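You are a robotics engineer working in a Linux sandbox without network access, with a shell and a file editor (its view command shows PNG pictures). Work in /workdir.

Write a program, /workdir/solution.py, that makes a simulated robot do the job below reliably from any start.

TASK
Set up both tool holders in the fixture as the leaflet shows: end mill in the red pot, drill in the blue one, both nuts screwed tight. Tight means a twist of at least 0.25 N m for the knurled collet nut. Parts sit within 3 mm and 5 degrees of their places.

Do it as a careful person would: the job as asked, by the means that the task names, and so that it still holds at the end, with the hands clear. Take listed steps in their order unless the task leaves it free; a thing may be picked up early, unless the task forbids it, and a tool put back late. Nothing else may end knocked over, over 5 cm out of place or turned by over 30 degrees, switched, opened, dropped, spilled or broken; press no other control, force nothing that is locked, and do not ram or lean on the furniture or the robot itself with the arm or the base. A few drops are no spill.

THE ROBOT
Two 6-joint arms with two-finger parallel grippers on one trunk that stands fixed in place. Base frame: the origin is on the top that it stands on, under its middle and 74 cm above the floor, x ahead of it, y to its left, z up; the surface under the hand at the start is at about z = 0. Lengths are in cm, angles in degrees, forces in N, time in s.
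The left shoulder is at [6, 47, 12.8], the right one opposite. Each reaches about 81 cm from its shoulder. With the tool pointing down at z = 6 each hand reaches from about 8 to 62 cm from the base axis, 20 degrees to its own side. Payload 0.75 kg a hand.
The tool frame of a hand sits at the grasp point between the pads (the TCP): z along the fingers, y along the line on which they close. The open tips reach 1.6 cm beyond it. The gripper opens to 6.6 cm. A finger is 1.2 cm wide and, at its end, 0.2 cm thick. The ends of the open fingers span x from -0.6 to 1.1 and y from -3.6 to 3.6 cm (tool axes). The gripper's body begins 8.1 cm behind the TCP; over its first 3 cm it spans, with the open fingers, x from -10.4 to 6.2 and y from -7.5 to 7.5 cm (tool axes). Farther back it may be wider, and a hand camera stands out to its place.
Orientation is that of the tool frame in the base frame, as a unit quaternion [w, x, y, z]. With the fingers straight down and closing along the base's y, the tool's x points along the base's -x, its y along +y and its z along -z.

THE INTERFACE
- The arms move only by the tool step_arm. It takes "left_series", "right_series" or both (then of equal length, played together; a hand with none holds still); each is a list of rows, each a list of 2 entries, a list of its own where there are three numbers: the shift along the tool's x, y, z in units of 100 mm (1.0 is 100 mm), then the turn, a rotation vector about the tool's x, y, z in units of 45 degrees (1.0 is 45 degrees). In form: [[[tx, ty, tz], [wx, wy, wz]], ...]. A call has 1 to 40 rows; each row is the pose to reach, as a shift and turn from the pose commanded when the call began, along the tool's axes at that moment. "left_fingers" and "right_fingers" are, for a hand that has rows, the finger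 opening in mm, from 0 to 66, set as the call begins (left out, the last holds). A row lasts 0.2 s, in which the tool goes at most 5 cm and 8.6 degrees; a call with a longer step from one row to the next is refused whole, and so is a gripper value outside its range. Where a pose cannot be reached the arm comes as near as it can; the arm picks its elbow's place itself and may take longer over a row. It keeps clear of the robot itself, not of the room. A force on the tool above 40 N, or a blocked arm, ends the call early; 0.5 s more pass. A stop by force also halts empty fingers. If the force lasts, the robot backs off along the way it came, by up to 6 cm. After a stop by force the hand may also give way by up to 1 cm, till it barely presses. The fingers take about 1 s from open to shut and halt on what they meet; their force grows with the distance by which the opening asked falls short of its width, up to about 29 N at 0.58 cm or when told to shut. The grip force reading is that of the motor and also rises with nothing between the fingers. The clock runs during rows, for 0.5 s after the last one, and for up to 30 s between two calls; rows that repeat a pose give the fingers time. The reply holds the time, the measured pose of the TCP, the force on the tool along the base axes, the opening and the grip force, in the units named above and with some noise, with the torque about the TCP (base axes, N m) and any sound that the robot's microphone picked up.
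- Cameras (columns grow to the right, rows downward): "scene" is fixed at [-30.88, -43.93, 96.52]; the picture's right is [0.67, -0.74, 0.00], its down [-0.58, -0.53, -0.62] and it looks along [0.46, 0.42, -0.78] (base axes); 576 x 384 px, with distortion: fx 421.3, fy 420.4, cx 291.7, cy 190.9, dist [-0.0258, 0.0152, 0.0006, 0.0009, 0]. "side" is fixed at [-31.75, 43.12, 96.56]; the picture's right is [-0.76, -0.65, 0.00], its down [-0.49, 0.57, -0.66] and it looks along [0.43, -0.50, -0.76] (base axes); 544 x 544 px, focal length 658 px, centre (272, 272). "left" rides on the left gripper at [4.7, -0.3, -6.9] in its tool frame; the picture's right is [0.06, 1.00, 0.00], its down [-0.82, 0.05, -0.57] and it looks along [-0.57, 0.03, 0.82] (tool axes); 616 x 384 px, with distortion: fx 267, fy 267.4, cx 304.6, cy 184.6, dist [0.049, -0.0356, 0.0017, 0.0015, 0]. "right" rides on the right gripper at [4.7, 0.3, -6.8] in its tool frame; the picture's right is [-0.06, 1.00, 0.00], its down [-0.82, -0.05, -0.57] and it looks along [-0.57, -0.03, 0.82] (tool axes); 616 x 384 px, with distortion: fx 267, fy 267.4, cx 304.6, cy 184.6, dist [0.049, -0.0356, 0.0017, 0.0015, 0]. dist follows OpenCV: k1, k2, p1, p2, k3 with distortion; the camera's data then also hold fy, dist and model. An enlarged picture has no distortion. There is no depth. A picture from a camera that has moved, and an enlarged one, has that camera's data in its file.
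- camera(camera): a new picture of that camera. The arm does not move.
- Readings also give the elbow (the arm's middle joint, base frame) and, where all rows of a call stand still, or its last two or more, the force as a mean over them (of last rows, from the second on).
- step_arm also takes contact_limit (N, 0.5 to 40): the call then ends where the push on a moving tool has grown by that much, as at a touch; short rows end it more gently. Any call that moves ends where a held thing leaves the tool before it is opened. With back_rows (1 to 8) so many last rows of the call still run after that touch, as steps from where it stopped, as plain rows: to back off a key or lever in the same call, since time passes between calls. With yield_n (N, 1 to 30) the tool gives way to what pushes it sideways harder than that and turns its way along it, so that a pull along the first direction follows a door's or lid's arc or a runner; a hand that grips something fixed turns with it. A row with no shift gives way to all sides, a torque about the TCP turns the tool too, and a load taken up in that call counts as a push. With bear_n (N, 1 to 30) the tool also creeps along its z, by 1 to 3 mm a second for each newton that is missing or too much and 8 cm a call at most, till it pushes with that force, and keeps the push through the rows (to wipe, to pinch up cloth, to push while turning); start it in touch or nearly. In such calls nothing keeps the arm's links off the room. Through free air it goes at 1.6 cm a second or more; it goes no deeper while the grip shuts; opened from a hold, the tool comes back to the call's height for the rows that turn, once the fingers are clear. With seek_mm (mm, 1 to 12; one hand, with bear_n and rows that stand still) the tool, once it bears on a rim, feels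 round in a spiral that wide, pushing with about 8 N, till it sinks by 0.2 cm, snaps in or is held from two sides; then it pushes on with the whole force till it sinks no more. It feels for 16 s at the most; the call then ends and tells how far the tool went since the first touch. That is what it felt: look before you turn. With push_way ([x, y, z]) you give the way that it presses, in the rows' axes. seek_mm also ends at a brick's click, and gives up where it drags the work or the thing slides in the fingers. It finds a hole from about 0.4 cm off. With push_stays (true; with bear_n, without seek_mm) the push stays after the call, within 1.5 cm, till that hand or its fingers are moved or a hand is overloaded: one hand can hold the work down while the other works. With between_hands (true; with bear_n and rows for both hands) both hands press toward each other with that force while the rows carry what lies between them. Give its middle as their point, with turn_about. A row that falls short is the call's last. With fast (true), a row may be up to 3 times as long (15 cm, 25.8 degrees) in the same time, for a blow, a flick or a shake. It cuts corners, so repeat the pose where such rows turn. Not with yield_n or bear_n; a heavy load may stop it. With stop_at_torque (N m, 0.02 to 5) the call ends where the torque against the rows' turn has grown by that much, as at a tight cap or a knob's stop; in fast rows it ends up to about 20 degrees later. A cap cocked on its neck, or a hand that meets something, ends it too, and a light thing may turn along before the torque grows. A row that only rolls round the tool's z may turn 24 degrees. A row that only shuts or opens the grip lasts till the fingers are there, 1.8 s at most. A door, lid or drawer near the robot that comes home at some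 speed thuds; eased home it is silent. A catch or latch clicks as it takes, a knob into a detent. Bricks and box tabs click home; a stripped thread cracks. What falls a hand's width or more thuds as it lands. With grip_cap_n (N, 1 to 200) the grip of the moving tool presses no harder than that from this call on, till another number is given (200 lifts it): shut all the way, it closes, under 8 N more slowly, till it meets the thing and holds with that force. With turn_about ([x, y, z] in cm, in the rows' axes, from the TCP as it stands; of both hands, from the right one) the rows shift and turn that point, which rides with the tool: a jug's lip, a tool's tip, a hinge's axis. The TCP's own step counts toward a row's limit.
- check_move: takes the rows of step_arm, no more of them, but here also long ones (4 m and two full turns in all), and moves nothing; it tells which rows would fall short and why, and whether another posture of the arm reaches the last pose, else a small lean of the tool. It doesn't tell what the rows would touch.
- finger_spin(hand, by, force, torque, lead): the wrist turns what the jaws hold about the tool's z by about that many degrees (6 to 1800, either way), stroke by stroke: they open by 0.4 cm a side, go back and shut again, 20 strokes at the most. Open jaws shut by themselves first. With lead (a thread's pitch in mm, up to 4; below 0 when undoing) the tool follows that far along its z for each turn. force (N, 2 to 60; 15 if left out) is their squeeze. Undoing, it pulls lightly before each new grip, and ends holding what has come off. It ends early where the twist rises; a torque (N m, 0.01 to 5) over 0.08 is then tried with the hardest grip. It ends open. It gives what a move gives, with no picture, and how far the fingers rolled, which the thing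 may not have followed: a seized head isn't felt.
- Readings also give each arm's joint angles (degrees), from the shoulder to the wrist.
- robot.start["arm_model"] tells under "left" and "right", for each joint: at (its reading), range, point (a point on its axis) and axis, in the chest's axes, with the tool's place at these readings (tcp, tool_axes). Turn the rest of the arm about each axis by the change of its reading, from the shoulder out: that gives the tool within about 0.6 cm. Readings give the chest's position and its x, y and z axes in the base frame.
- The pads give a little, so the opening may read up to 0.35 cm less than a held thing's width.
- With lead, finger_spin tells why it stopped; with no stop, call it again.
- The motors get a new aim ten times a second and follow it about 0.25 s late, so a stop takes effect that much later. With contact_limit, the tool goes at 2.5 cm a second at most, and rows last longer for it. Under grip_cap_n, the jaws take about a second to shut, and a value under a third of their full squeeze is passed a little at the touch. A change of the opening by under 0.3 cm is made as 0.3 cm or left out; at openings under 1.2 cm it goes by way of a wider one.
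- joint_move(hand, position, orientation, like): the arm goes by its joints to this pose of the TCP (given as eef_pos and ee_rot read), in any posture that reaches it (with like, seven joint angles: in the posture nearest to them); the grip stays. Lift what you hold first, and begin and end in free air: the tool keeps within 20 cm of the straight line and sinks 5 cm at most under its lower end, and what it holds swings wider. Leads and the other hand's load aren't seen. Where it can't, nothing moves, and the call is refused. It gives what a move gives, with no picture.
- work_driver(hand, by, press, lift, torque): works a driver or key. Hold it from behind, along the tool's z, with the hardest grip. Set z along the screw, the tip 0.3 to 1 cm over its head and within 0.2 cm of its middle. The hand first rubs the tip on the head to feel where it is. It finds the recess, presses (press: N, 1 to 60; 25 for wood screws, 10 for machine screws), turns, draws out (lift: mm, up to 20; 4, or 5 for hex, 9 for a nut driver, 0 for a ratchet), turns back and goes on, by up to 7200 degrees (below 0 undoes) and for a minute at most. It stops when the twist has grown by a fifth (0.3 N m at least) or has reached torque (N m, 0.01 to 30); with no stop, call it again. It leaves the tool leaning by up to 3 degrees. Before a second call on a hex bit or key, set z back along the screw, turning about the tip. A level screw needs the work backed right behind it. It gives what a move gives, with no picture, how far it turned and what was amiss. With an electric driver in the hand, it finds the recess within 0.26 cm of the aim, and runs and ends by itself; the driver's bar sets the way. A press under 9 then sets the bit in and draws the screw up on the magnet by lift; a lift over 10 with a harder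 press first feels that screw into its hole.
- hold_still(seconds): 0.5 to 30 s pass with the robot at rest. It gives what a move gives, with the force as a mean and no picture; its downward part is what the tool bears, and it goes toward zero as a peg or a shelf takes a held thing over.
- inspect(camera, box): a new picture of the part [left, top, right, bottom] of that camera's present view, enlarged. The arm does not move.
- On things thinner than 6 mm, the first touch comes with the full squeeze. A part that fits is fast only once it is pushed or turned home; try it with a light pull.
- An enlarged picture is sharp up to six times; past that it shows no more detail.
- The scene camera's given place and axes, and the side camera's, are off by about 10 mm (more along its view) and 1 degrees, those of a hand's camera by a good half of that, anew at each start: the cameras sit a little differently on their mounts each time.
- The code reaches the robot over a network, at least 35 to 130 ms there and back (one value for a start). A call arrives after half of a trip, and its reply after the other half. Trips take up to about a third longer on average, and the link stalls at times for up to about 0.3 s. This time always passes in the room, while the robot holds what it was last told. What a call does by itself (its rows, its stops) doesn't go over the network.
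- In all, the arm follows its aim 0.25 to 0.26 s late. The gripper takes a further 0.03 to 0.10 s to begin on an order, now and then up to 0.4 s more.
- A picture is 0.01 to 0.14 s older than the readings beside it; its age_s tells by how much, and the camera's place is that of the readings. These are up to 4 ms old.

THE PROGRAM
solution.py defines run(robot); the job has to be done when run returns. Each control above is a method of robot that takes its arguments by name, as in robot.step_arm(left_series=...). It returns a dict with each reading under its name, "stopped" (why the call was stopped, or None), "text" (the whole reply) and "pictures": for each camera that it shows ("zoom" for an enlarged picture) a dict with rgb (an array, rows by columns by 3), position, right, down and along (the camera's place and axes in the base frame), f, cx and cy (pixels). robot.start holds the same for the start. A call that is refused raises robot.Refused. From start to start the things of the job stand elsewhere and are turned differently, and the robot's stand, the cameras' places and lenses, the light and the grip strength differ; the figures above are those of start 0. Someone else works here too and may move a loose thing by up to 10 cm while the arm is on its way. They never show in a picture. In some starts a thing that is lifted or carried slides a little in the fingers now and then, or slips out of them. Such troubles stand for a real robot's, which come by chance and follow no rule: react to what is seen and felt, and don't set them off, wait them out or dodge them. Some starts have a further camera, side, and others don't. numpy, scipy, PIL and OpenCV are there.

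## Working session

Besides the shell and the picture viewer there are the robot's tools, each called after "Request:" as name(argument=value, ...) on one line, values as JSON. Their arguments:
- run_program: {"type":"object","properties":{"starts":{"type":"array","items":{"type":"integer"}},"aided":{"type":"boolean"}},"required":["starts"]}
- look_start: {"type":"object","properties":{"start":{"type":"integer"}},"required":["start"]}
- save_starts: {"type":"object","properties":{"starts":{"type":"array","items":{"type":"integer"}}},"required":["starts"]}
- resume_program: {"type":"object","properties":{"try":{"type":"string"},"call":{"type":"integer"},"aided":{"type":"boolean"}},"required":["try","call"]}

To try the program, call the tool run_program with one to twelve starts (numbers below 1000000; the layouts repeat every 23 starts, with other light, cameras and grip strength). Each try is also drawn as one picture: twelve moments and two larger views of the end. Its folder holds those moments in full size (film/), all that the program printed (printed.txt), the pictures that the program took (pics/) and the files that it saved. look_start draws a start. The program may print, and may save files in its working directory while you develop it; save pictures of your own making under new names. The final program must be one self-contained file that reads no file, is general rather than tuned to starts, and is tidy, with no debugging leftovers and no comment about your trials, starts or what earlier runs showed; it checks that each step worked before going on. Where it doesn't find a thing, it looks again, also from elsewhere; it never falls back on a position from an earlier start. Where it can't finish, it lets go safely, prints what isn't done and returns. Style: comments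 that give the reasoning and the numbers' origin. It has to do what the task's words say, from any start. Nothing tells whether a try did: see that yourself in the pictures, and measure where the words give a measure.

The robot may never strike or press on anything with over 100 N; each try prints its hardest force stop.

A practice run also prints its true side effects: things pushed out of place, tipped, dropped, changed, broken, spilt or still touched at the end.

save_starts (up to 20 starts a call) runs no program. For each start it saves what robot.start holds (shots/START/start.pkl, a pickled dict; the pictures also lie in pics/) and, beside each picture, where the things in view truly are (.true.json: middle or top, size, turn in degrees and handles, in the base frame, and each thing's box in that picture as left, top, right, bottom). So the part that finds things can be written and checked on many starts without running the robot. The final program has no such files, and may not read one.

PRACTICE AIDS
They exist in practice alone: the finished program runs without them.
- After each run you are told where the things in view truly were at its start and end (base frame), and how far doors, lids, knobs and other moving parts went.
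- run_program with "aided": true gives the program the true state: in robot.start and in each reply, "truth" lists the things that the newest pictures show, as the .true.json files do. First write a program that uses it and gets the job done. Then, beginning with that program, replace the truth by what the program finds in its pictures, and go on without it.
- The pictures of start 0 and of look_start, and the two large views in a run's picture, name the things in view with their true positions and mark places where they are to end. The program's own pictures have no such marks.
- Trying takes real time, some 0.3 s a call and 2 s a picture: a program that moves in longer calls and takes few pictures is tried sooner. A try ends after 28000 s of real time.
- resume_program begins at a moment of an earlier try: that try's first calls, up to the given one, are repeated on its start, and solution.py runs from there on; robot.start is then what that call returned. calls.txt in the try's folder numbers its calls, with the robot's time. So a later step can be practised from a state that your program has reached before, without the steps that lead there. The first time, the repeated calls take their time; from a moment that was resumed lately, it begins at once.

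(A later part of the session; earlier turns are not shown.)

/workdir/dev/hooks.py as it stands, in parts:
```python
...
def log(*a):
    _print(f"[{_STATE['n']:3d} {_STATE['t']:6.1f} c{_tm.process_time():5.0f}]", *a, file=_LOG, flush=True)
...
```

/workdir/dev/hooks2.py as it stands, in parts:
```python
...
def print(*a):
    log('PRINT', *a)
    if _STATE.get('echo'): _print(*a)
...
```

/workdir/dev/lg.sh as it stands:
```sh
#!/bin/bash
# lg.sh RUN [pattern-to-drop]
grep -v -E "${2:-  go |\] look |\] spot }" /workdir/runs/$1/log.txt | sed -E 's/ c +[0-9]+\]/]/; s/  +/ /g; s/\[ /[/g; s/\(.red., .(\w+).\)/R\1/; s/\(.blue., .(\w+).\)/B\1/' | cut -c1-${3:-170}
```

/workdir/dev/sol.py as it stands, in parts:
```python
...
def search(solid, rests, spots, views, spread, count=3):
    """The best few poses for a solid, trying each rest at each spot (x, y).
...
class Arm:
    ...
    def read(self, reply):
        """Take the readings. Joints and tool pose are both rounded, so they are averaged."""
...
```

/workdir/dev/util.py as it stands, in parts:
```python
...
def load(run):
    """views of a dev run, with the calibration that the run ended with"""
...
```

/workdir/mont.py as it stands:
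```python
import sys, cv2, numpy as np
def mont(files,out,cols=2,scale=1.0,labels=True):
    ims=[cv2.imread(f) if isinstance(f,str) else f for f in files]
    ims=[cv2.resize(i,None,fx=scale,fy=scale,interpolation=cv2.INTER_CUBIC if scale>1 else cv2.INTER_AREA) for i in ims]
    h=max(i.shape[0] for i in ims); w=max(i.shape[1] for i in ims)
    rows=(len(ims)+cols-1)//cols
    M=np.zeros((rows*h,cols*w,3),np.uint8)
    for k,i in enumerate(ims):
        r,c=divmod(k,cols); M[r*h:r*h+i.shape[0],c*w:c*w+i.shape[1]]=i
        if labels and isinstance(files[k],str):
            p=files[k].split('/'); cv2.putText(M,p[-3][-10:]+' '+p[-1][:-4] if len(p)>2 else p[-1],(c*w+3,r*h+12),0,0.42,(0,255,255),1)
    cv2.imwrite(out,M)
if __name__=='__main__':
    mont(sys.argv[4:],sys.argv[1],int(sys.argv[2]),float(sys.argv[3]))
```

View /workdir/start0/pics/000_scene.png

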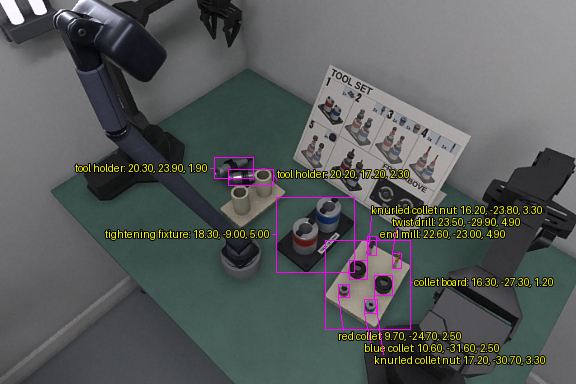

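View /workdir/start0/pics/000_side.png

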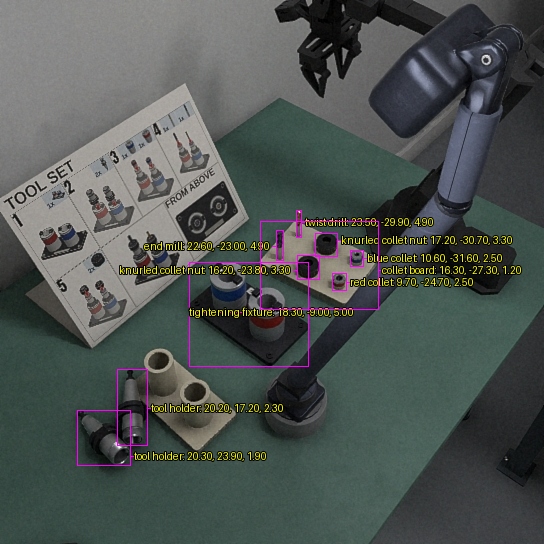

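```bash
cd /workdir; ls runs/002_start0 runs/002_start0/pics | head -60; ls v | head -50; cat runs/023_start13/log.txt | tail -60 | cut -c1-220
```

```text
runs/002_start0:
calls.txt
film
film.png
pics
printed.txt
solution.py

runs/002_start0/pics:
000_left.json
000_left.png
000_right.json
000_right.png
000_scene.json
000_scene.png
000_side.json
000_side.png
001_zoom.json
001_zoom.png
002_zoom.json
002_zoom.png
003_zoom.json
003_zoom.png
004_zoom.json
004_zoom.png
005_zoom.json
005_zoom.png
006_zoom.json
006_zoom.png
007_zoom.json
007_zoom.png
008_zoom.json
008_zoom.png
009_zoom.json
009_zoom.png
a.png
b.png
[415  887.9 c   38] roll 300 twist 0.01 lag 0.2 tcp [13.21 -8.93 14.48] roll 156 w 0.0 0.1 F [-0. -5.  0.]
[416  894.1 c   38] roll show failed TypeError("<lambda>() got an unexpected keyword argument 'wait'")
[417  896.1 c   38]   go r v 3 tcp [13.27 -8.71 14.82] err [ 0.07 -0.1  -0.08] dq [-0.03  0.03  0.11 -0.21  0.09 -0.13] F [ 1.  3. -3.] M 0.0
[418  896.1 c   38] TRUTH [('fixture', [15.7, 0.1, 5.0], 0, -70.0), ('holder', [17.2, -4.1, 8.4], 0, 109.0), ('holder', [14.2, 4.3, 8.4], 0, 109.0), ('nut', [14.2, 4.3, 15.7], 0, -51.0), ('nut', [17.2, -4.1, 15.0], 0, 47
[419  898.0 c   38] !! step_arm None ['right hand out of reach, approached as far as the arm can: row 6 (row 6: joint 6 at its end (1 is at the shoulder); short by 0.1 cm and 8.0 degrees)']
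[419  898.0 c   38] roll show failed TypeError("<lambda>() got an unexpected keyword argument 'wait'")
[420  899.4 c   38] fingers (0,) -> 0.0 23.2 z 14.93
[421  900.8 c   38] roll 2 twist 0.02 lag 0.7 tcp [13.13 -8.59 15.  ] roll -174 w 0.0 23.4 F [ 0. -0. -4.]
[422  902.2 c   38] roll 2 twist -0.01 lag 0.6 tcp [13.11 -8.56 15.05] roll -171 w 0.0 23.7 F [ 1. -1. -5.]
[423  903.7 c   38] roll 2 twist 0.03 lag 0.5 tcp [13.12 -8.54 15.08] roll -169 w 0.0 23.2 F [ 1.  4. -1.]
[424  905.1 c   38] roll 2 twist 0.02 lag 0.3 tcp [13.1  -8.53 15.13] roll -167 w 0.0 23.3 F [ 2.  3. -2.]
[425  906.5 c   38] roll 2 twist -0.01 lag 0.5 tcp [13.07 -8.53 15.16] roll -165 w 0.0 23.8 F [ 2.  8. -0.]
[426  907.9 c   38] roll 2 twist 0.02 lag 0.6 tcp [13.07 -8.52 15.18] roll -163 w 0.0 23.7 F [ 1.  5. -0.]
[427  909.4 c   38] roll 2 twist 0.02 lag 0.5 tcp [13.07 -8.5  15.18] roll -161 w 0.0 23.5 F [ 2.  4. -1.]
[428  910.8 c   38] roll 2 twist 0.05 lag 0.6 tcp [13.04 -8.56 15.22] roll -159 w 0.0 23.8 F [-0. -3. -6.]
[429  912.1 c   38] roll 2 twist -0.02 lag 0.5 tcp [13.05 -8.53 15.25] roll -157 w 0.0 23.3 F [2. 6. 0.]
[430  913.6 c   38] roll 2 twist 0.04 lag 0.6 tcp [13.05 -8.45 15.26] roll -155 w 0.0 23.5 F [2. 9. 0.]
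[431  915.0 c   38] roll 2 twist 0.06 lag 0.8 tcp [13.04 -8.46 15.28] roll -154 w 0.0 23.3 F [-1.  2. -1.]
[432  916.4 c   38] roll 2 twist 0.10 lag 0.7 tcp [13.05 -8.47 15.3 ] roll -152 w 0.0 22.6 F [1. 7. 0.]
[433  917.8 c   38] roll 2 twist -0.01 lag 0.3 tcp [13.04 -8.5  15.31] roll -149 w 0.0 23.4 F [ 2.  2. -3.]
[434  919.2 c   38] roll 2 twist 0.02 lag 0.4 tcp [13.03 -8.5  15.32] roll -147 w 0.0 23.6 F [1. 6. 0.]
[435  919.2 c   38] TRUTH [('fixture', [15.7, 0.1, 5.0], 0, -70.0), ('holder', [17.2, -4.1, 8.4], 0, 109.0), ('holder', [14.2, 4.3, 8.4], 0, 109.0), ('nut', [14.2, 4.3, 15.7], 0, -51.0), ('nut', [17.2, -4.1, 15.0], 0, 47
[436  921.3 c   38] fingers (5.4,) -> 5.4 0.0 z 15.32
[437  923.5 c   38]   go r v 10 tcp [12.99 -8.67 22.88] err [ 0.04 -0.08  0.56] dq [-0.09 -0.96  0.18  0.01 -0.44 -0.01] F [ 0.  0. -6.] M -0.01
[438  923.5 c   39] look 54 right tcp [12.97 -8.67 22.87] q [  80.    4.   85.    0.   89. -147.] anch False (0.28, 221, 1.53)
[439  928.1 c   39]   go r v 20 tcp [ 21.93 -14.28  29.68] err [-0.21  0.03  0.56] dq [ 0.   -0.43 -0.35  0.61  0.19 -0.34] F [8. 9. 4.] M -0.03
[440  928.1 c   39] look 55 right tcp [ 21.92 -14.27  29.67] q [  46.   -2.   86.   35.   95. -114.] anch False (0.28, 179, 0.16)
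[441  931.2 c   40]   go r v 20 tcp [ 12.38 -14.45  28.45] err [0.04 0.05 0.  ] dq [-0.25  0.1  -0.1   0.35 -0.05 -0.62] F [2. 8. 6.] M -0.01
[442  931.2 c   40] look 56 right tcp [ 12.38 -14.49  28.44] q [ 85. -24. 108. -10.  66. -68.] anch False (0.16, 251, 0.07)
[442  931.2 c   40] inspect ('blue', 'nut') False [-0.1   0.42 16.42] tilt 3.1 yaw -2 (0.35, 349, 0.12) ag -0.00 TRUE foot 13.8 off 6.0 tilt 0 yaw -63 fix [15.7, 0.1] -70.0
[443  931.2 c   40] TRUTH [('fixture', [15.7, 0.1, 5.0], 0, -70.0), ('holder', [17.2, -4.1, 8.4], 0, 109.0), ('holder', [14.2, 4.3, 8.4], 0, 109.0), ('nut', [14.2, 4.3, 15.7], 0, -51.0), ('nut', [17.2, -4.1, 15.0], 0, 47
[443  931.2 c   40] SWEEP 300
[444  936.6 c   41]   go r v 20.0 tcp [13.11  0.36 23.18] err [-0.12 -0.03  0.28] dq [ 0.23 -0.54  0.32 -0.24 -0.37  0.04] F [ -2. -12.  -5.] M -0.01
[445  936.6 c   41] look 57 right tcp [13.11  0.36 23.16] q [  82.   25.   54.    0.  100. -157.] anch False (0.22, 212, 0.04)
[446  940.4 c   41]   go r v 5 tcp [13.33  0.36 15.45] err [ 0.09 -0.03 -0.44] dq [-0.1   0.35  0.28 -0.05 -0.22 -0.31] F [-1.  4.  5.] M -0.03
[447  941.4 c   41] nudge   go by [ 0.    0.   -0.84  0.27  0.87  0.  ] way [-1.  1. -1.  1.  1. -1.] tcp [13.29  0.23 15.62]
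[448  942.4 c   41] nudge   go by [ 0.    0.2  -0.86  0.22  0.53  0.  ] way [-1.  0. -1.  1.  1. -1.] tcp [13.23  0.4  16.06]
[448  942.4 c   41] settle 0.07 miss [ 0.   -0.01 -0.16] n 2
[449  942.4 c   41] TRUTH [('fixture', [15.7, 0.1, 5.0], 0, -70.0), ('holder', [17.2, -4.1, 8.4], 0, 109.0), ('holder', [14.2, 4.3, 8.4], 0, 109.0), ('nut', [14.2, 4.3, 15.7], 0, -51.0), ('nut', [17.2, -4.1, 15.0], 0, 47
[450  945.3 c   41] fingers (0, 16) -> 0.0 19.8 z 16.12
[451  949.8 c   41] roll 300 twist 0.05 lag 0.4 tcp [13.25  0.53 16.11] roll 143 w 0.0 19.8 F [-2. -6. -1.]
[452  949.8 c   41] TRUTH [('fixture', [15.7, 0.1, 5.0], 0, -70.0), ('holder', [17.2, -4.1, 8.4], 0, 109.0), ('holder', [14.2, 4.3, 8.4], 0, 109.0), ('nut', [14.2, 4.3, 15.7], 0, -51.0), ('nut', [17.2, -4.1, 15.0], 0, 47
[453  955.2 c   41] !! step_arm stopped in row 19 (right hand): the arm was blocked (hand on something outside); the commanded pose is now the measured one []
[453  955.2 c   41] roll show failed TypeError("<lambda>() got an unexpected keyword argument 'wait'")
[454  958.7 c   41] !! step_arm stopped in row 15 (right hand): the arm was blocked (hand on something outside); the commanded pose is now the measured one []
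[454  958.7 c   41]   go r v 3 tcp [13.55 -0.   16.39] err [ 0.32 -0.39  0.62] dq [-0.94 -0.1  -1.02  1.19  2.05 48.62] F [-1. -4. -1.] M -0.08
[454  958.7 c   41] Traceback (most recent call last):
  File "solution.py", line 2059, in run
    try: f(_Spy(robot))
         ~^^^^^^^^^^^^^
  File "solution.py", line 2187, in run
    strokes(b,('blue','nut'),10); strokes(b,('red','nut'),16)
                                  ~~~~~~~^^^^^^^^^^^^^^^^^^^^
  File "solution.py", line 2166, in strokes
    b.move(a,a.line(pose(-.13*(k+1)*Z)@tools[0]),3,free=False)
    ~~~~~~^^^^^^^^^^^^^^^^^^^^^^^^^^^^^^^^^^^^^^^^^^^^^^^^^^^^
  File "solution.py", line 1264, in move
    raise Stuck(f'the {arm.side} arm was stopped ({arm.reply["stopped"] or "out of reach"})')
<run_path>.Stuck: the right arm was stopped (stopped in row 15 (right hand): the arm was blocked (hand on something outside); the commanded pose is now the measured one)
```

View /workdir/runs/002_start0/pics/a.png

```text
The path /workdir/runs/002_start0/pics/a.png does not exist. Please provide a valid path.
```

```bash
cd /workdir; dev/lg.sh 023_start13 "  go |\] look |\] spot |nudge" 230 | sed -n 1,140p
```

```text
[207 458.4] choose Bcutter True right (3.5, 0.8, 0.8) open 2.8 foot [0.35 0. 4.3 ] slant 0.0 side 0.0
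[209 464.7] confirm True [25.72 -28.18 0.84] tilt 0.2 (0.79, 99, 0.1)
[210 467.5] settle 0.09 miss [0.06 0.07 -0.06] n 0
[211 468.7] fingers (0,) -> 0.68 30.5 z 5.15
[213 470.5] measure foot [0.2 0.01 4.45] slant -0.6 side 0.1 | [25.61 -28.21 3.61] tilt 0.4 (0.59, 73, 0.01) w 0.68
[215 475.0] measure foot [0.22 0.04 4.47] slant -0.6 side 0.0 | [13.09 -8.59 17.78] tilt 0.2 (0.67, 76, 0.07) w 0.68
[215 475.0] settle 0.10 miss [0.1 -0.03 0.02] n 0
[216 477.6] lower 1.28 short -0.04 tcp [13.15 -8.32 20.92] F [1.4, 1.0, 4.4]
[217 477.6] measure foot [0.25 0.04 4.38] slant -0.1 side -0.1 | [13.07 -8.62 16.54] tilt 0.4 (0.66, 82, 0.08) w 0.68
[221 482.4] settle 0.02 miss [0. -0.01 0.26] n 4
[226 487.5] settle 0.05 miss [-0.05 -0.02 0.42] n 5
[227 489.3] lower 0.68 short 0.66 tcp [13.48 -8.24 20.44] F [2.0, 6.2, 21.3]
[227 489.3] SEEK (0.25, 0) 5 5 short 0.66
[228 495.6] !! step_arm stopped in row 2 (right hand): it sank and bears again, or is held from two sides; the commanded pose is now the measured one []
[228 495.6] sought 6.3 foot [0.03 0.11 13.24] ['stopped in row 2 (right hand): it sank and bears again, or is held from two sides; the commanded pose is now the measured one']
[229 498.9] lower -4.56 short -0.16 tcp [13.25 -8.16 22.02] F [-0.6, -1.7, -6.6]
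[230 498.9] measure foot [0.37 0.03 4.46] slant 1.9 side 0.2 | [13.21 -8.59 17.56] tilt 2.4 (0.73, 79, 0.09) w 0.68
[231 498.9] measure foot [0.37 0.04 4.31] slant 0.4 side -0.0 | [13.19 -8.57 17.74] tilt 1.0 (0.82, 77, 0.09) w 0.68
[231 498.9] settle 0.04 miss [0. -0.04 0.06] n 0
[232 502.4] lower 1.24 short -0.28 tcp [13.28 -8.23 20.53] F [0.5, 1.6, 5.4]
[233 502.4] measure foot [0.36 0.04 4.35] slant 0.6 side -0.1 | [13.21 -8.66 16.16] tilt 1.5 (0.61, 70, 0.05) w 0.68
[233 502.4] settle 0.05 miss [-0.01 0.05 0.34] n 0
[236 506.1] settle 0.03 miss [-0.01 -0.01 0.44] n 3
[237 508.5] lower 0.66 short 0.61 tcp [13.28 -8.39 20.35] F [1.1, 8.6, 21.7]
[237 508.5] SEEK (0, -0.3) 5 5 short 0.61
[238 520.5] !! step_arm stopped in row 2 (right hand): it sank and bears again, or is held from two sides; the commanded pose is now the measured one []
[238 520.5] sought 12.0 foot [0.08 0.65 15.28] ['stopped in row 2 (right hand): it sank and bears again, or is held from two sides; the commanded pose is now the measured one']
[239 523.0] lower -2.52 short 0.16 tcp [13.28 -7.57 22.31] F [-0.5, -3.1, -5.9]
[240 523.0] measure foot [0.3 -0.01 4.29] slant 1.1 side -0.2 | [13.35 -7.91 18. ] tilt 1.9 (0.65, 63, 0.05) w 0.68
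[241 523.0] measure foot [0.3 -0.02 4.25] slant 1.1 side -0.1 | [13.36 -7.9 18.08] tilt 1.9 (0.66, 64, 0.11) w 0.68
[243 525.8] measure foot [0.41 -0.02 4.34] slant 1.9 side -0.1 | [13.16 -8.75 17.49] tilt 1.2 (0.71, 66, 0.13) w 0.68
[243 525.8] settle 0.15 miss [0.04 0.14 0.31] n 0
[244 528.6] lower 0.99 short -0.20 tcp [13.26 -8.29 20.64] F [-0.3, 1.9, 4.7]
[245 528.6] measure foot [0.31 -0.01 4.37] slant 1.0 side -0.1 | [13.21 -8.57 16.24] tilt 0.4 (0.59, 64, 0.18) w 0.68
[245 528.6] settle 0.05 miss [-0.02 -0.04 0.26] n 0
[246 530.2] settle 0.03 miss [0.02 0. 0.5 ] n 1
[247 531.8] lower 0.60 short 0.07 tcp [13.06 -8.1 19.85] F [-0.1, 1.0, 4.1]
[247 531.8] SEEK (-0.25, 0.25) 8 3 short 0.07
[248 534.4] lower -2.33 short 0.05 tcp [13.09 -8.07 22.22] F [-0.4, -2.7, -6.7]
[249 534.4] measure foot [0.27 -0.04 4.28] slant 1.1 side 0.0 | [13.03 -8.34 17.95] tilt 1.0 (0.63, 63, 0.02) w 0.68
[251 536.5] measure foot [0.36 -0.01 4.37] slant 1.5 side -0.1 | [13.11 -8.74 17.44] tilt 0.8 (0.67, 66, 0.13) w 0.68
[251 536.5] settle 0.15 miss [0.08 0.12 0.36] n 0
[252 539.1] lower 0.94 short -0.00 tcp [13.22 -8.4 20.87] F [0.8, 1.4, 4.6]
[253 539.1] measure foot [0.22 -0.01 4.29] slant 0.2 side -0.1 | [13.21 -8.56 16.56] tilt 0.6 (0.61, 62, 0.04) w 0.68
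[253 539.1] settle 0.05 miss [-0.02 -0.05 -0.06] n 0
[254 541.7] lower 1.56 short 0.06 tcp [13.13 -8.36 19.35] F [1.0, 2.8, 4.5]
[255 543.5] lower 1.26 short 0.25 tcp [13.06 -8.56 18.34] F [-0.5, -2.8, 13.3]
[256 545.7] fingers (1.03,) -> 1.06 0.1 z 18.32
[257 546.7] fingers (1.8,) -> 1.76 0.0 z 18.32
[262 554.6] inspect Bcutter True [-0.11 -0.37 11.92] tilt 4.0 yaw -7 (0.48, 122, 0.1) ag 0.14 TRUE foot 12.2 off 0.6 tilt 90 yaw 76 fix [13.0, -4.1] -90.0
[262 554.6] choose Rcutter True right (3.5, 1.2, 0.8) open 3.2 foot [0.35 0. 4.3 ] slant 0.0 side 0.0
[264 559.2] confirm True [26.3 -21.2 0.78] tilt 0.1 (0.89, 105, 0.02)
[266 563.3] settle 0.10 miss [-0.03 0.05 0.21] n 1
[267 564.5] fingers (0,) -> 1.08 30.6 z 4.85
[269 566.3] measure foot [0.33 0.03 4.05] slant 0.9 side -0.1 | [26.34 -21.18 3.64] tilt 1.3 (0.47, 106, 0.04) w 1.08
[271 570.8] measure foot [0.34 0.02 4. ] slant 0.4 side -0.1 | [13.28 0.48 17.77] tilt 0.7 (0.76, 94, 0.1) w 1.08
[271 570.8] settle 0.10 miss [-0.05 -0.09 0.03] n 0
[272 573.6] lower 1.27 short 0.03 tcp [13.23 0.82 20.54] F [2.5, 14.7, 2.8]
[273 573.6] measure foot [0.35 0. 4.03] slant 0.9 side 0.1 | [13.19 0.54 16.5 ] tilt 0.3 (0.68, 94, 0.12) w 1.08
[274 575.2] settle 0.06 miss [-0. -0.06 -0.04] n 1
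[276 577.2] settle 0.06 miss [0.02 0.05 -0.18] n 2
[277 579.2] lower 1.28 short 0.59 tcp [13.44 0.6 20.02] F [0.3, 7.0, 0.3]
[277 579.2] SEEK (0.25, 0) 5 5 short 0.59
[278 598.3] sought 19.1 foot [0.12 -0.06 13.62] []
[279 602.1] lower -4.18 short -2.01 tcp [13.31 0.29 19.83] F [-2.3, -13.5, -8.2]
[280 602.1] measure foot [0.19 0.02 3.99] slant -1.0 side -0.1 | [13.35 0.25 15.81] tilt 3.7 (0.68, 84, 0.12) w 1.1
[281 602.1] measure foot [0.2 0.02 4. ] slant -0.9 side -0.1 | [13.35 0.25 15.81] tilt 3.5 (0.73, 85, 0.11) w 1.1
[283 604.9] measure foot [0.32 0.04 3.97] slant 0.2 side -0.3 | [13.35 0.18 17.76] tilt 1.2 (0.62, 97, 0.08) w 1.1
[283 604.9] settle 0.24 miss [-0.12 0.21 0.04] n 0
[284 607.5] lower 1.26 short -0.38 tcp [13.38 0.3 20.09] F [1.4, 15.1, 13.5]
[285 607.5] measure foot [0.27 0.05 3.98] slant -0.2 side -0.3 | [13.33 -0.02 16.1 ] tilt 0.6 (0.67, 99, 0.09) w 1.1
[287 609.9] measure foot [0.54 0.02 4.09] slant 2.5 side 0.1 | [13.32 0.01 15.91] tilt 3.0 (0.54, 105, 0.09) w 1.1
[289 612.0] measure foot [0.53 0.02 4.07] slant 2.6 side 0.1 | [13.35 0.15 15.93] tilt 0.8 (0.52, 98, 0.1) w 1.1
[291 614.6] settle 0.06 miss [-0.03 0.04 0.58] n 2
[294 617.7] settle 0.07 miss [-0.03 0.05 0.55] n 3
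[295 619.7] lower 0.55 short 0.58 tcp [13.34 0.1 20.06] F [2.0, 15.4, 11.1]
[295 619.7] SEEK (0, -0.3) 5 5 short 0.58
[296 636.5] sought 16.8 foot [-0.7 -1.14 15.61] []
[297 638.7] lower -2.19 short -1.16 tcp [12.46 -0.19 20.74] F [-2.4, -14.7, -7.3]
[298 638.7] measure foot [0.57 -0.02 4.05] slant 2.4 side 0.6 | [12.33 -0.66 16.68] tilt 0.8 (0.65, 91, 0.06) w 1.1
[300 640.9] measure foot [0.58 -0.02 4.05] slant 2.4 side 0.6 | [12.85 0.6 16.53] tilt 1.2 (0.69, 97, 0.21) w 1.1
[302 643.5] measure foot [0.57 -0.01 4.03] slant 2.9 side 0.4 | [13.21 0.37 17.95] tilt 0.6 (0.64, 88, 0.07) w 1.1
[302 643.5] settle 0.03 miss [0.02 0.01 -0.15] n 0
[303 646.2] lower 1.45 short 0.13 tcp [13.42 0.72 20.68] F [2.5, 18.1, 3.9]
[304 646.2] measure foot [0.59 -0. 3.99] slant 3.0 side 0.3 | [13.29 0.28 16.64] tilt 0.8 (0.57, 93, 0.11) w 1.1
[307 649.8] settle 0.02 miss [0.01 -0.01 -0.05] n 3
[308 651.8] lower 1.55 short 0.61 tcp [13.34 0.74 19.62] F [2.3, 16.8, 6.8]
[308 651.8] PRINT the end mill did not go in
[309 652.6] fingers (0,) -> 1.1 29.8 z 19.62
[311 654.9] measure foot [0.55 -0.03 4.13] slant 2.2 side 0.7 | [13.21 0.43 18.45] tilt 1.3 (0.67, 98, 0.1) w 1.1
[313 657.0] measure foot [0.57 -0.02 4.06] slant 2.6 side 0.5 | [13.14 0.43 17.85] tilt 0.5 (0.74, 96, 0.09) w 1.1
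[313 657.0] settle 0.10 miss [0.09 -0.04 -0.05] n 0
[314 659.8] lower 1.35 short -0.07 tcp [13.21 0.76 20.51] F [1.9, 18.1, 5.4]
[315 659.8] measure foot [0.56 -0.03 4.1 ] slant 2.2 side 0.7 | [13.11 0.34 16.35] tilt 0.2 (0.71, 98, 0.11) w 1.1
[316 661.3] settle 0.03 miss [-0.03 0.01 0.1 ] n 1
[317 663.4] lower 1.40 short 0.35 tcp [13.34 0.87 19.48] F [3.8, 17.8, 4.8]
[318 665.2] lower 1.55 short 0.85 tcp [13.35 0.83 18.78] F [2.4, 13.5, 10.3]
[319 667.3] fingers (1.4500000000000002,) -> 1.4 0.1 z 18.78
[320 668.8] fingers (2.2,) -> 2.2 0.1 z 18.80
[325 676.5] inspect Rcutter True [0.26 0.17 11.5 ] tilt 1.9 yaw -2 (0.81, 100, 0.06) ag 0.54 TRUE foot 11.3 off 0.2 tilt 0 yaw -38 fix [13.0, -4.1] -90.0
[325 676.5] choose Bnut True right (1.4, 4.12, 0.9) open 6.1 foot [0. 0. 2.1] slant 0.0 side 0.0
[327 682.1] confirm True [19.3 -27.69 2.1 ] tilt 0.3 (0.73, 193, 0.02)
[328 684.9] settle 0.08 miss [0. 0.07 0.11] n 0
[329 686.1] fingers (0,) -> 4.02 29.5 z 4.07
[331 687.9] measure foot [-0.13 0.01 2.06] slant -0.7 side 0.1 | [19.38 -27.64 5.04] tilt 0.5 (0.73, 154, 0.04) w 4.02
[333 692.1] measure foot [-0.12 0.02 2.05] slant -0.7 side 0.0 | [13.13 -8.63 21.31] tilt 0.5 (0.68, 155, 0.06) w 4.02
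[333 692.1] settle 0.07 miss [0.06 0.02 -0.31] n 0
[334 696.9] lower 5.81 short 1.12 tcp [13.09 -8.73 18.67] F [1.1, 3.4, 25.6]
[335 696.9] measure foot [-0.05 0.01 1.94] slant 1.2 side -0.1 | [13.1 -8.67 16.72] tilt 0.5 (0.74, 150, 0.05) w 4.0
[337 699.2] measure foot [0.08 -0. 0.98] slant 0.8 side -0.2 | [13.21 -8.63 16.72] tilt 0.9 (0.57, 157, 0.04) w 4.0
[339 701.4] measure foot [0.07 -0.05 -0.06] slant 1.2 side -1.0 | [13.36 -8.68 16.74] tilt 0.7 (0.34, 153, 0.09) w 3.68
[341 703.6] measure foot [0.04 -0.06 -1.17] slant -0.6 side -1.7 | [13.4 -8.62 16.73] tilt 2.1 (0.39, 152, 0.01) w 3.46
[347 711.0] settle 0.04 miss [-0.01 -0.03 -0.26] n 5
[348 713.4] lower 1.26 short 0.37 tcp [13.2 -8.42 13.7 ] F [1.8, -0.1, 28.4]
[349 714.3] !! step_arm stopped in row 1 (right hand): the force on the tool passed its limit at 40 N (the readings are from after the stop); the commanded pose is now the measured one []
[349 714.3] fingers (3.5100000000000002,) -> 3.56 0.7 z 12.73
[350 715.3] fingers (5.12,) -> 5.08 0.1 z 12.77
[355 722.7] inspect Bnut True [-0.22 0.25 14.67] tilt 6.2 yaw 9 (0.65, 353, 0.25) ag 0.44 TRUE foot 14.6 off 0.3 tilt 8 yaw 15 fix [13.0, -4.1] -90.0
[355 722.7] choose Rnut True right (1.4, 4.12, 0.9) open 6.1 foot [0. 0. 2.1] slant 0.0 side 0.0
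[357 728.1] confirm True [19.9 -20.7 2.08] tilt 0.1 (0.73, 194, 0.02)
[359 732.0] settle 0.02 miss [-0.01 0.01 0.04] n 1
[360 733.7] fingers (0,) -> 4.02 29.7 z 4.13
[362 735.5] measure foot [-0.04 0.01 2.09] slant -0.5 side 0.1 | [19.84 -20.75 4.91] tilt 0.6 (0.76, 156, 0.03) w 4.02
[364 740.2] measure foot [-0.04 0.02 2.1 ] slant -0.4 side -0.0 | [13.01 0.34 20.95] tilt 0.1 (0.67, 155, 0.02) w 4.02
[364 740.2] settle 0.23 miss [0.22 0.05 0.05] n 0
[365 744.3] lower 5.45 short 0.19 tcp [13.08 0.23 17.79] F [1.9, 17.0, 2.6]
[366 744.3] measure foot [-0.04 0. 2.08] slant -0.6 side 0.1 | [13.07 0.24 15.71] tilt 0.5 (0.72, 141, 0.05) w 4.02
[367 745.9] settle 0.03 miss [0.03 0. -0.23] n 1
[368 748.7] lower 1.23 short -0.03 tcp [13.26 0.35 16.56] F [1.0, 8.8, 12.4]
[369 750.8] fingers (4.369999999999999,) -> 4.32 0.0 z 16.57
[370 752.2] fingers (5.12,) -> 5.12 0.1 z 16.58
[375 759.8] inspect Rnut True [0.02 -0. 14.5 ] tilt 0.5 yaw 6 (0.77, 348, 0.1) ag 0.67 TRUE foot 14.5 off 0.2 tilt 0 yaw 19 fix [13.0, -4.1] -90.0
[375 759.8] CHECKPOINT spin call 375
[375 759.8] SWEEP 300
[378 772.2] settle 0.08 miss [-0.02 -0.04 0.17] n 0
[379 772.2] TRUTH [('fixture', [13.0, -4.1, 5.0], 0, -90.0), ('holder', [13.0, -8.6, 8.4], 0, 89.0), ('holder', [13.0, 0.4, 8.4], 0, 90.0), ('nut', [13.0, 0.4, 15.7], 0, -71.0), ('nut', [13.3, -8.3, 15.8], 8, -75.0)]
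[380 774.3] fingers (0, 10) -> 4.04 9.0 z 15.71
[381 778.7] roll 300 twist 0.10 lag 0.6 tcp [13.24 -8.55 15.68] roll 156 w 4.04 8.2 F [1. 3. 8.]
[382 778.7] TRUTH [('fixture', [13.0, -4.1, 5.0], 0, -90.0), ('holder', [13.0, -8.6, 8.4], 0, 89.0), ('holder', [13.0, 0.4, 8.4], 0, 90.0), ('nut', [13.0, 0.4, 15.7], 0, -71.0), ('nut', [12.9, -8.1, 15.8], 8, -15.0)]
[383 784.5] roll show failed TypeError("<lambda>() got an unexpected keyword argument 'wait'")
```

```bash
cd /workdir; dev/lg.sh 023_start13 "\] look |\] spot |nudge|show failed" 250 | sed -n '/SWEEP 300/,$p' | sed -E "s/\('fixture', //; s/\('holder', [^)]*\), //g" | head -50; ls runs/002_start0/pics/*.png v 2>/dev/null | head -40; ls -la runs/002_start0/pics/a.png
```

```text
[375 759.8] SWEEP 300
[376 769.2] go r v 20.0 tcp [13.24 -8.75 23.05] err [0.05 -0.13 -0.02] dq [-0.11 -0.15 0.23 -0.01 0.05 -0.37] F [-2. -11. -6.] M 0.0
[378 772.2] go r v 5 tcp [13.21 -8.57 15.9 ] err [0.02 0.04 -0.17] dq [0.05 0.33 -0.12 -0.14 0.08 -0.23] F [0. 2. 5.] M -0.02
[378 772.2] settle 0.08 miss [-0.02 -0.04 0.17] n 0
[379 772.2] TRUTH [[13.0, -4.1, 5.0], 0, -90.0), ('nut', [13.0, 0.4, 15.7], 0, -71.0), ('nut', [13.3, -8.3, 15.8], 8, -75.0)]
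[380 774.3] fingers (0, 10) -> 4.04 9.0 z 15.71
[381 778.7] roll 300 twist 0.10 lag 0.6 tcp [13.24 -8.55 15.68] roll 156 w 4.04 8.2 F [1. 3. 8.]
[382 778.7] TRUTH [[13.0, -4.1, 5.0], 0, -90.0), ('nut', [13.0, 0.4, 15.7], 0, -71.0), ('nut', [12.9, -8.1, 15.8], 8, -15.0)]
[384 786.5] go r v 3 tcp [13.19 -8.52 16.03] err [0. 0.09 0.09] dq [0.06 0.14 -0.37 -0.07 0.24 0.17] F [-0. 1. -6.] M 0.03
[385 788.1] fingers (0, 10) -> 4.12 8.2 z 16.10
[386 792.5] roll 300 twist 0.02 lag 0.2 tcp [13.33 -8.45 16.31] roll 156 w 4.12 8.6 F [1. 7. -1.]
[387 797.7] !! step_arm None ['heard: thud, thud']
[388 799.7] go r v 3 tcp [13.21 -8.69 15.75] err [0.02 -0.08 -0.06] dq [0.06 0.04 0.05 -0.22 0.14 0.06] F [2. 3. 4.] M -0.04
[389 801.5] fingers (0, 10) -> 4.12 8.4 z 15.64
[390 805.9] roll 300 twist 0.07 lag 0.7 tcp [13.21 -8.68 15.53] roll 156 w 4.08 8.5 F [-0. -0. 6.]
[392 813.4] go r v 3 tcp [13.16 -8.69 15.72] err [-0.03 -0.08 0.04] dq [0. -0.07 0.02 0.05 0.21 -0.14] F [1. 10. 0.] M 0.01
[393 815.0] fingers (0, 10) -> 4.08 8.6 z 15.75
[394 819.4] roll 300 twist 0.08 lag 0.1 tcp [13.21 -8.69 15.69] roll 156 w 4.08 8.7 F [0. 3. -1.]
[395 819.4] TRUTH [[13.0, -4.1, 5.0], 0, -90.0), ('nut', [13.0, 0.4, 15.7], 0, -71.0), ('nut', [13.0, -8.6, 15.4], 0, 169.0)]
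[397 826.7] go r v 3 tcp [13.26 -8.53 15.51] err [0.07 0.08 -0.04] dq [-0.02 0.2 -0.19 -0.1 0.01 -0.32] F [-2. -11. -4.] M -0.02
[398 828.3] fingers (0, 10) -> 4.08 8.6 z 15.51
[399 832.7] roll 300 twist 0.07 lag 0.3 tcp [13.15 -8.51 15.4 ] roll 156 w 4.08 8.2 F [-1. -8. -0.]
[401 840.0] go r v 3 tcp [13.27 -8.41 15.37] err [0.08 0.2 -0.04] dq [-0.14 0.32 -0.35 0.18 -0.11 0.09] F [2. 12. 2.] M 0.0
[402 841.8] fingers (0, 10) -> 4.08 8.4 z 15.44
[403 846.2] roll 300 twist 0.04 lag 0.2 tcp [13.17 -8.59 15.41] roll 156 w 4.08 8.6 F [1. 10. 1.]
[405 853.0] go r v 3 tcp [13.28 -8.55 15.29] err [0.09 0.06 0. ] dq [-0.04 0.23 -0.31 -0.15 0.23 -0.33] F [-2. -11. -3.] M -0.05
[406 854.8] fingers (0, 10) -> 4.08 8.4 z 15.27
[407 859.2] roll 300 twist 0.13 lag 0.8 tcp [13.04 -8.24 15.28] roll 155 w 4.0 9.2 F [-0. -1. 0.]
[409 866.0] go r v 3 tcp [13.23 -8.59 15.2 ] err [0.04 0.02 0.04] dq [0.02 0.24 -0.4 -0.13 0.47 0.04] F [1. 11. 2.] M 0.03
[410 867.6] fingers (0, 10) -> 4.16 8.4 z 15.17
[411 872.2] !! step_arm stopped in row 19 (right hand): the held thing left the tool; the commanded pose is now the measured one []
[411 872.2] roll 300 twist 0.02 lag 0.0 tcp [12.66 -7.89 15.71] roll 156 w 2.7 6.7 F [0. 4. 1.]
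[413 879.6] go r v 3 tcp [13.15 -8.69 14.72] err [-0.04 -0.08 -0.31] dq [0.11 0.38 0.09 -0.14 0.16 -0.25] F [-1. 0. 3.] M 0.01
[414 883.5] fingers (0, 10) -> 0.0 0.1 z 14.64
[415 887.9] roll 300 twist 0.01 lag 0.2 tcp [13.21 -8.93 14.48] roll 156 w 0.0 0.1 F [-0. -5. 0.]
[417 896.1] go r v 3 tcp [13.27 -8.71 14.82] err [0.07 -0.1 -0.08] dq [-0.03 0.03 0.11 -0.21 0.09 -0.13] F [1. 3. -3.] M 0.0
[418 896.1] TRUTH [[15.7, 0.1, 5.0], 0, -70.0), ('nut', [14.2, 4.3, 15.7], 0, -51.0), ('nut', [17.2, -4.1, 15.0], 0, 47.0)]
[419 898.0] !! step_arm None ['right hand out of reach, approached as far as the arm can: row 6 (row 6: joint 6 at its end (1 is at the shoulder); short by 0.1 cm and 8.0 degrees)']
[420 899.4] fingers (0,) -> 0.0 23.2 z 14.93
[421 900.8] roll 2 twist 0.02 lag 0.7 tcp [13.13 -8.59 15. ] roll -174 w 0.0 23.4 F [0. -0. -4.]
[422 902.2] roll 2 twist -0.01 lag 0.6 tcp [13.11 -8.56 15.05] roll -171 w 0.0 23.7 F [1. -1. -5.]
[423 903.7] roll 2 twist 0.03 lag 0.5 tcp [13.12 -8.54 15.08] roll -169 w 0.0 23.2 F [1. 4. -1.]
[424 905.1] roll 2 twist 0.02 lag 0.3 tcp [13.1 -8.53 15.13] roll -167 w 0.0 23.3 F [2. 3. -2.]
[425 906.5] roll 2 twist -0.01 lag 0.5 tcp [13.07 -8.53 15.16] roll -165 w 0.0 23.8 F [2. 8. -0.]
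[426 907.9] roll 2 twist 0.02 lag 0.6 tcp [13.07 -8.52 15.18] roll -163 w 0.0 23.7 F [1. 5. -0.]
[427 909.4] roll 2 twist 0.02 lag 0.5 tcp [13.07 -8.5 15.18] roll -161 w 0.0 23.5 F [2. 4. -1.]
[428 910.8] roll 2 twist 0.05 lag 0.6 tcp [13.04 -8.56 15.22] roll -159 w 0.0 23.8 F [-0. -3. -6.]
[429 912.1] roll 2 twist -0.02 lag 0.5 tcp [13.05 -8.53 15.25] roll -157 w 0.0 23.3 F [2. 6. 0.]
[430 913.6] roll 2 twist 0.04 lag 0.6 tcp [13.05 -8.45 15.26] roll -155 w 0.0 23.5 F [2. 9. 0.]
[431 915.0] roll 2 twist 0.06 lag 0.8 tcp [13.04 -8.46 15.28] roll -154 w 0.0 23.3 F [-1. 2. -1.]
runs/002_start0/pics/000_left.png
runs/002_start0/pics/000_right.png
runs/002_start0/pics/000_scene.png
runs/002_start0/pics/000_side.png
runs/002_start0/pics/001_zoom.png
runs/002_start0/pics/002_zoom.png
runs/002_start0/pics/003_zoom.png
runs/002_start0/pics/004_zoom.png
runs/002_start0/pics/005_zoom.png
runs/002_start0/pics/006_zoom.png
runs/002_start0/pics/007_zoom.png
runs/002_start0/pics/008_zoom.png
runs/002_start0/pics/009_zoom.png

v:
a.png
b.pngls: cannot access 'runs/002_start0/pics/a.png': No such file or directory
```

```bash
cd /workdir; python3 -c "
import cv2,glob
for f in sorted(glob.glob('runs/00[23]_start0/pics/*zoom.png')): print(f, cv2.imread(f).shape)
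"; grep -h -E "spin|TRUTH|inspect" runs/022_start13/log.txt | cut -c1-260 | tail -22
```

```text
runs/002_start0/pics/001_zoom.png (544, 544, 3)
runs/002_start0/pics/002_zoom.png (544, 544, 3)
runs/002_start0/pics/003_zoom.png (544, 544, 3)
runs/002_start0/pics/004_zoom.png (544, 544, 3)
runs/002_start0/pics/005_zoom.png (544, 544, 3)
runs/002_start0/pics/006_zoom.png (384, 576, 3)
runs/002_start0/pics/007_zoom.png (544, 544, 3)
runs/002_start0/pics/008_zoom.png (544, 544, 3)
runs/002_start0/pics/009_zoom.png (544, 544, 3)
runs/003_start0/pics/005_zoom.png (385, 616, 3)
runs/003_start0/pics/011_zoom.png (385, 616, 3)
runs/003_start0/pics/035_zoom.png (385, 616, 3)
runs/003_start0/pics/038_zoom.png (385, 616, 3)
runs/003_start0/pics/039_zoom.png (544, 544, 3)
[326  621.5 c   35] inspect ('red', 'cutter') True [-0.01 -0.21 11.64] tilt 0.9 yaw 5 (0.72, 100, 0.08) ag 0.43 TRUE foot 11.3 off 0.3 tilt 0 yaw -82 fix [13.0, -4.1] -90.0
[352  663.1 c   40] inspect ('blue', 'nut') True [ 0.03 -0.05 14.53] tilt 0.6 yaw 1 (0.72, 369, 0.06) ag 0.51 TRUE foot 14.5 off 0.3 tilt 0 yaw 20 fix [13.0, -4.1] -90.0
[356  746.3 c   40] spin 535.0 5 None tcp [13.28 -8.73 16.35] roll 154 w 6.6
[357  814.7 c   40] spin 285.0 4 None tcp [13.37 -8.79 14.71] roll 144 w 6.6
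[358  884.9 c   40] spin 292.0 4 None tcp [13.24 -8.36 13.92] roll 155 w 6.6
[359  951.8 c   40] spin 337.0 7 None tcp [13.14 -8.68 13.81] roll 152 w 5.8
[360 1043.9 c   41] !! finger_spin the grip shut on nothing []
[360 1043.9 c   41] spin 183.0 5 the grip shut on nothing tcp [13.28 -7.95 12.66] roll 151 w 3.96
[365 1051.8 c   42] inspect ('blue', 'nut') True [ 0.66  0.67 14.36] tilt 0.5 yaw -4 (0.36, 345, 0.26) ag 0.77 TRUE foot 14.6 off 0.9 tilt 4 yaw -4 fix [13.5, -4.5] -93.0
```

View /workdir/runs/002_start0/pics/001_zoom.png

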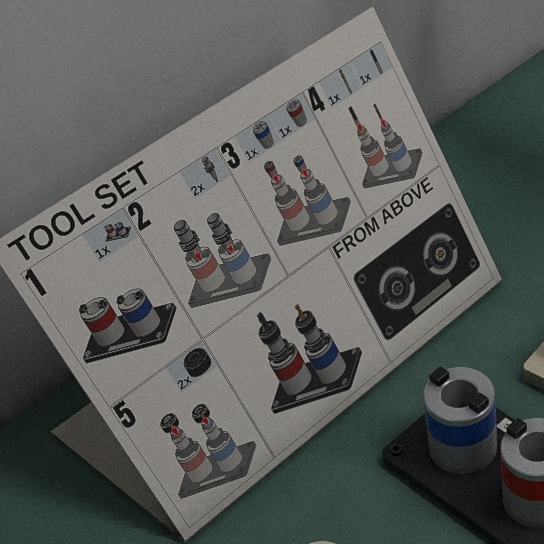

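```bash
cd /workdir; cat > dev/t31.py <<'E'
import re,glob,numpy as np
from util import *
for f in sorted(glob.glob('/workdir/runs/01[4-9]*/log.txt')+glob.glob('/workdir/runs/02[0-2]*/log.txt')):
    part=''; out=[]
    for l in open(f):
        m=re.search(r"choose \('(\w+)', '(\w+)'\) \w+ (\w+)",l)
        if m: part=m[2][:3]+m[3][0]
        m=re.search(r'lower (\S+) short (\S+) tcp \[\s*(\S+)\s+(\S+)\s+(\S+?)\s*\] F \[(.*), (.*), (.*)\]',l)
        if m and float(m[1])>0: out.append(f'{part}:{float(m[1]):.1f}/{float(m[2]):.1f}/{float(m[8]):.0f}')
    print(f.split('/')[-2],' '.join(out))
E
cd dev; python3 t31.py | cut -c1-420; cat > t32.py <<'E'
from util import *
rows=[]
for run in ['015_start1','015_start11','015_start13','015_start16','015_start3','015_start6','022_start13']:
    R=pickle.load(open(f'/workdir/runs/{run}/rec.pkl','rb'))
    txt=open(f'/workdir/runs/{run}/log.txt').read()
    import re
    o=[]
    for m in re.finditer(r'look (\d+) (\w+) .* anch (\w+) \((\S+), (\d+), (\S+)\)',txt):
        if m[3]=='True': o.append(f'{m[2][0]}{float(m[6])*10:.0f}')
        elif int(m[5])>80: o.append(f'({m[2][0]} {m[4]} {m[5]})')
    print(run,' '.join(o))
E
python3 t32.py
```

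```text
014_start1 holl:4.0/-0.1/-2 holl:3.9/0.3/-0
014_start11 holl:4.0/-0.2/-1 holl:3.8/-0.1/-1
014_start14 holl:4.0/-0.4/-0 holl:3.7/-0.3/-1 holl:4.0/-0.3/-2 holl:3.8/-0.1/-0
014_start3 holl:4.0/-0.6/-1 holl:3.4/0.6/5
014_start6 holl:4.0/0.0/-0 holl:4.5/0.2/-2 holl:4.0/0.2/-2 holl:4.2/0.2/-1
014_start9 holl:4.0/-0.3/-2 holl:3.9/-0.1/-2 holl:4.0/-0.1/-1 holl:4.0/-0.1/-1
015_start1 holl:4.0/-0.0/-2 holl:4.0/0.3/1 holl:4.0/-0.1/-2 holl:3.9/-0.0/-1 cutr:1.8/0.1/5 cutr:2.2/-0.1/5
015_start11 holl:4.0/-0.3/-1 holl:3.9/-0.3/1
015_start13 holl:4.0/0.0/-2 holl:4.1/0.1/-1 holl:4.0/-0.2/-1 holl:3.8/-0.1/-0 colr:2.8/0.0/5 colr:2.8/0.3/1 cutr:1.8/0.2/5 cutr:2.5/0.2/4
015_start16 
015_start3 
015_start6 holl:4.0/-0.9/-0 holl:3.0/-0.2/4 holl:4.0/-0.3/-1 holl:3.7/-0.2/-2
016_start13 
017_start13 
018_start13 cutr:1.3/0.1/4 cutr:1.3/-0.1/4 cutr:1.3/-0.2/4 cutr:0.7/0.7/9 cutr:1.1/0.2/5 cutr:1.8/1.0/14
019_start13 
020_start13 
021_start13 :0.6/-0.2/-0 :0.5/0.1/8 :1.9/0.1/14 :0.4/0.0/-1 :1.3/0.1/7 :0.9/-0.3/-0 :0.6/0.1/8 :1.9/0.1/9 :0.5/-0.5/-0 :0.3/0.1/10 :0.6/-0.2/-1 :1.1/0.1/6 :0.5/-0.4/0 :0.8/0.1/7 :0.1/-0.1/-1 :0.4/0.1/8
022_start13 cutr:1.4/0.0/5 cutr:2.8/0.8/15 cutr:1.4/-0.0/5 cutr:1.9/1.0/12 cutr:1.5/-0.2/5 cutr:1.4/0.1/6 cutr:1.6/0.0/6 cutr:3.1/0.1/3 nutr:5.5/-0.1/4 nutr:0.3/-0.0/14
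015_start1 r5 r8 r6 r2 l3 l3 l30 l4 l4 l3 l2 l2 l1 r2 r1 r1 r1 r2 r1 r1 r1 r1 r0 r1 (r 0.54 263) (r 0.3 343) (r 0.35 221) (r 0.45 233) (r 0.38 180) (r 0.34 210) r5 (r 0.47 167) (r 0.38 215) (r 0.38 237) (r 0.49 245) (r 0.59 115) r5 r5 r4 (r 0.46 146) r5 (r 0.44 236) r7 (r 0.28 82) (r 0.38 86) r5 (r 0.36 111) r5 (r 0.55 110) r6 r4 r4 r5 r6 r5 r6 r6 r5 r4 (r 0.31 224) (r 0.35 289) r6 (r 0.37 310) (l 0.52 214) (l 0.52 306) (l 0.5 202) (l 0.47 232) l4 r3 (r 0.35 280) r4 r3 r2 r3 (r 0.41 145) r7 r7 r5 r5 r6 r6 r7 r5 r6 (r 0.52 224) (r 0.39 94) r3 r2 r1 (r 0.4 130) (r 0.34 92) (r 0.41 116) (r 0.62 240) r1 r1 r2
015_start11 r3 r4 r7 r1 l7 l9 l28 l1 l3 l1 l1 l0 l2 l0 l1 l1 l1 l1 l1 l2 l2 l1 r2 r3
015_start13 r2 r5 r21 r1 l11 l8 l3 l2 l2 l4 l1 l1 l1 l1 r2 r1 r1 r1 r1 r0 r0 r0 r1 r1 r0 r1 r1 r0 r0 r1 r1 r0 r1 r0 r0 r1 r1 r1 r0 r0 r1 r2 r0 r0 r0
015_start16 r8 r4 r26 r2 l3 l2 l3 l2 l2 l1 l1 l0
015_start3 r2 r7 r11 r3 l9 l2 l26 l5 l1 l0 l1 l0
015_start6 r2 r2 r3 r2 l4 l10 l2 l4 l2 l3 l1 l2 r2 r1 r1 r1 r2 r1 r2 r1 r1 r0 r1 r1 r1 r1 r1 r0 r1 r2 r1 r1 r0 r0 r1 r1 r0 r0 r0 r0 r0 r1 r0 r0 r0 r0 r0 r1 r0 r0 r1 r1 r1 r1 r0 r1 r0 r1
022_start13 r0 r2 r0 r0 r0 r1 r1 r1 r1 r0 r1 r1 r1 r0 r0 r0 r1 r0 r0 r0 r0 r0 r0 r0 r0 r2 r1 r0 r0 r0 r0 r1 r0 r0 r0 r0 r0 r1 r1 r1 r7 r6 (r 0.55 99) (r 0.32 155) (r 0.36 154) (r 0.42 151) (r 0.36 159) (r 0.52 258) (r 0.35 118) (r 0.38 152) (r 0.37 160) (r 0.38 151) (r 0.43 151) (r 0.46 227) (r 0.5 96) (r 0.39 183) (r 0.38 152) (r 0.38 160) (r 0.41 151) (r 0.39 158) (r 0.52 228) (r 0.41 152) (r 0.44 154) (r 0.36 154) (r 0.35 162) (r 0.35 156) (r 0.37 158) (r 0.32 152) (r 0.35 163) (r 0.41 150) (r 0.41 159) (r 0.36 157)
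```

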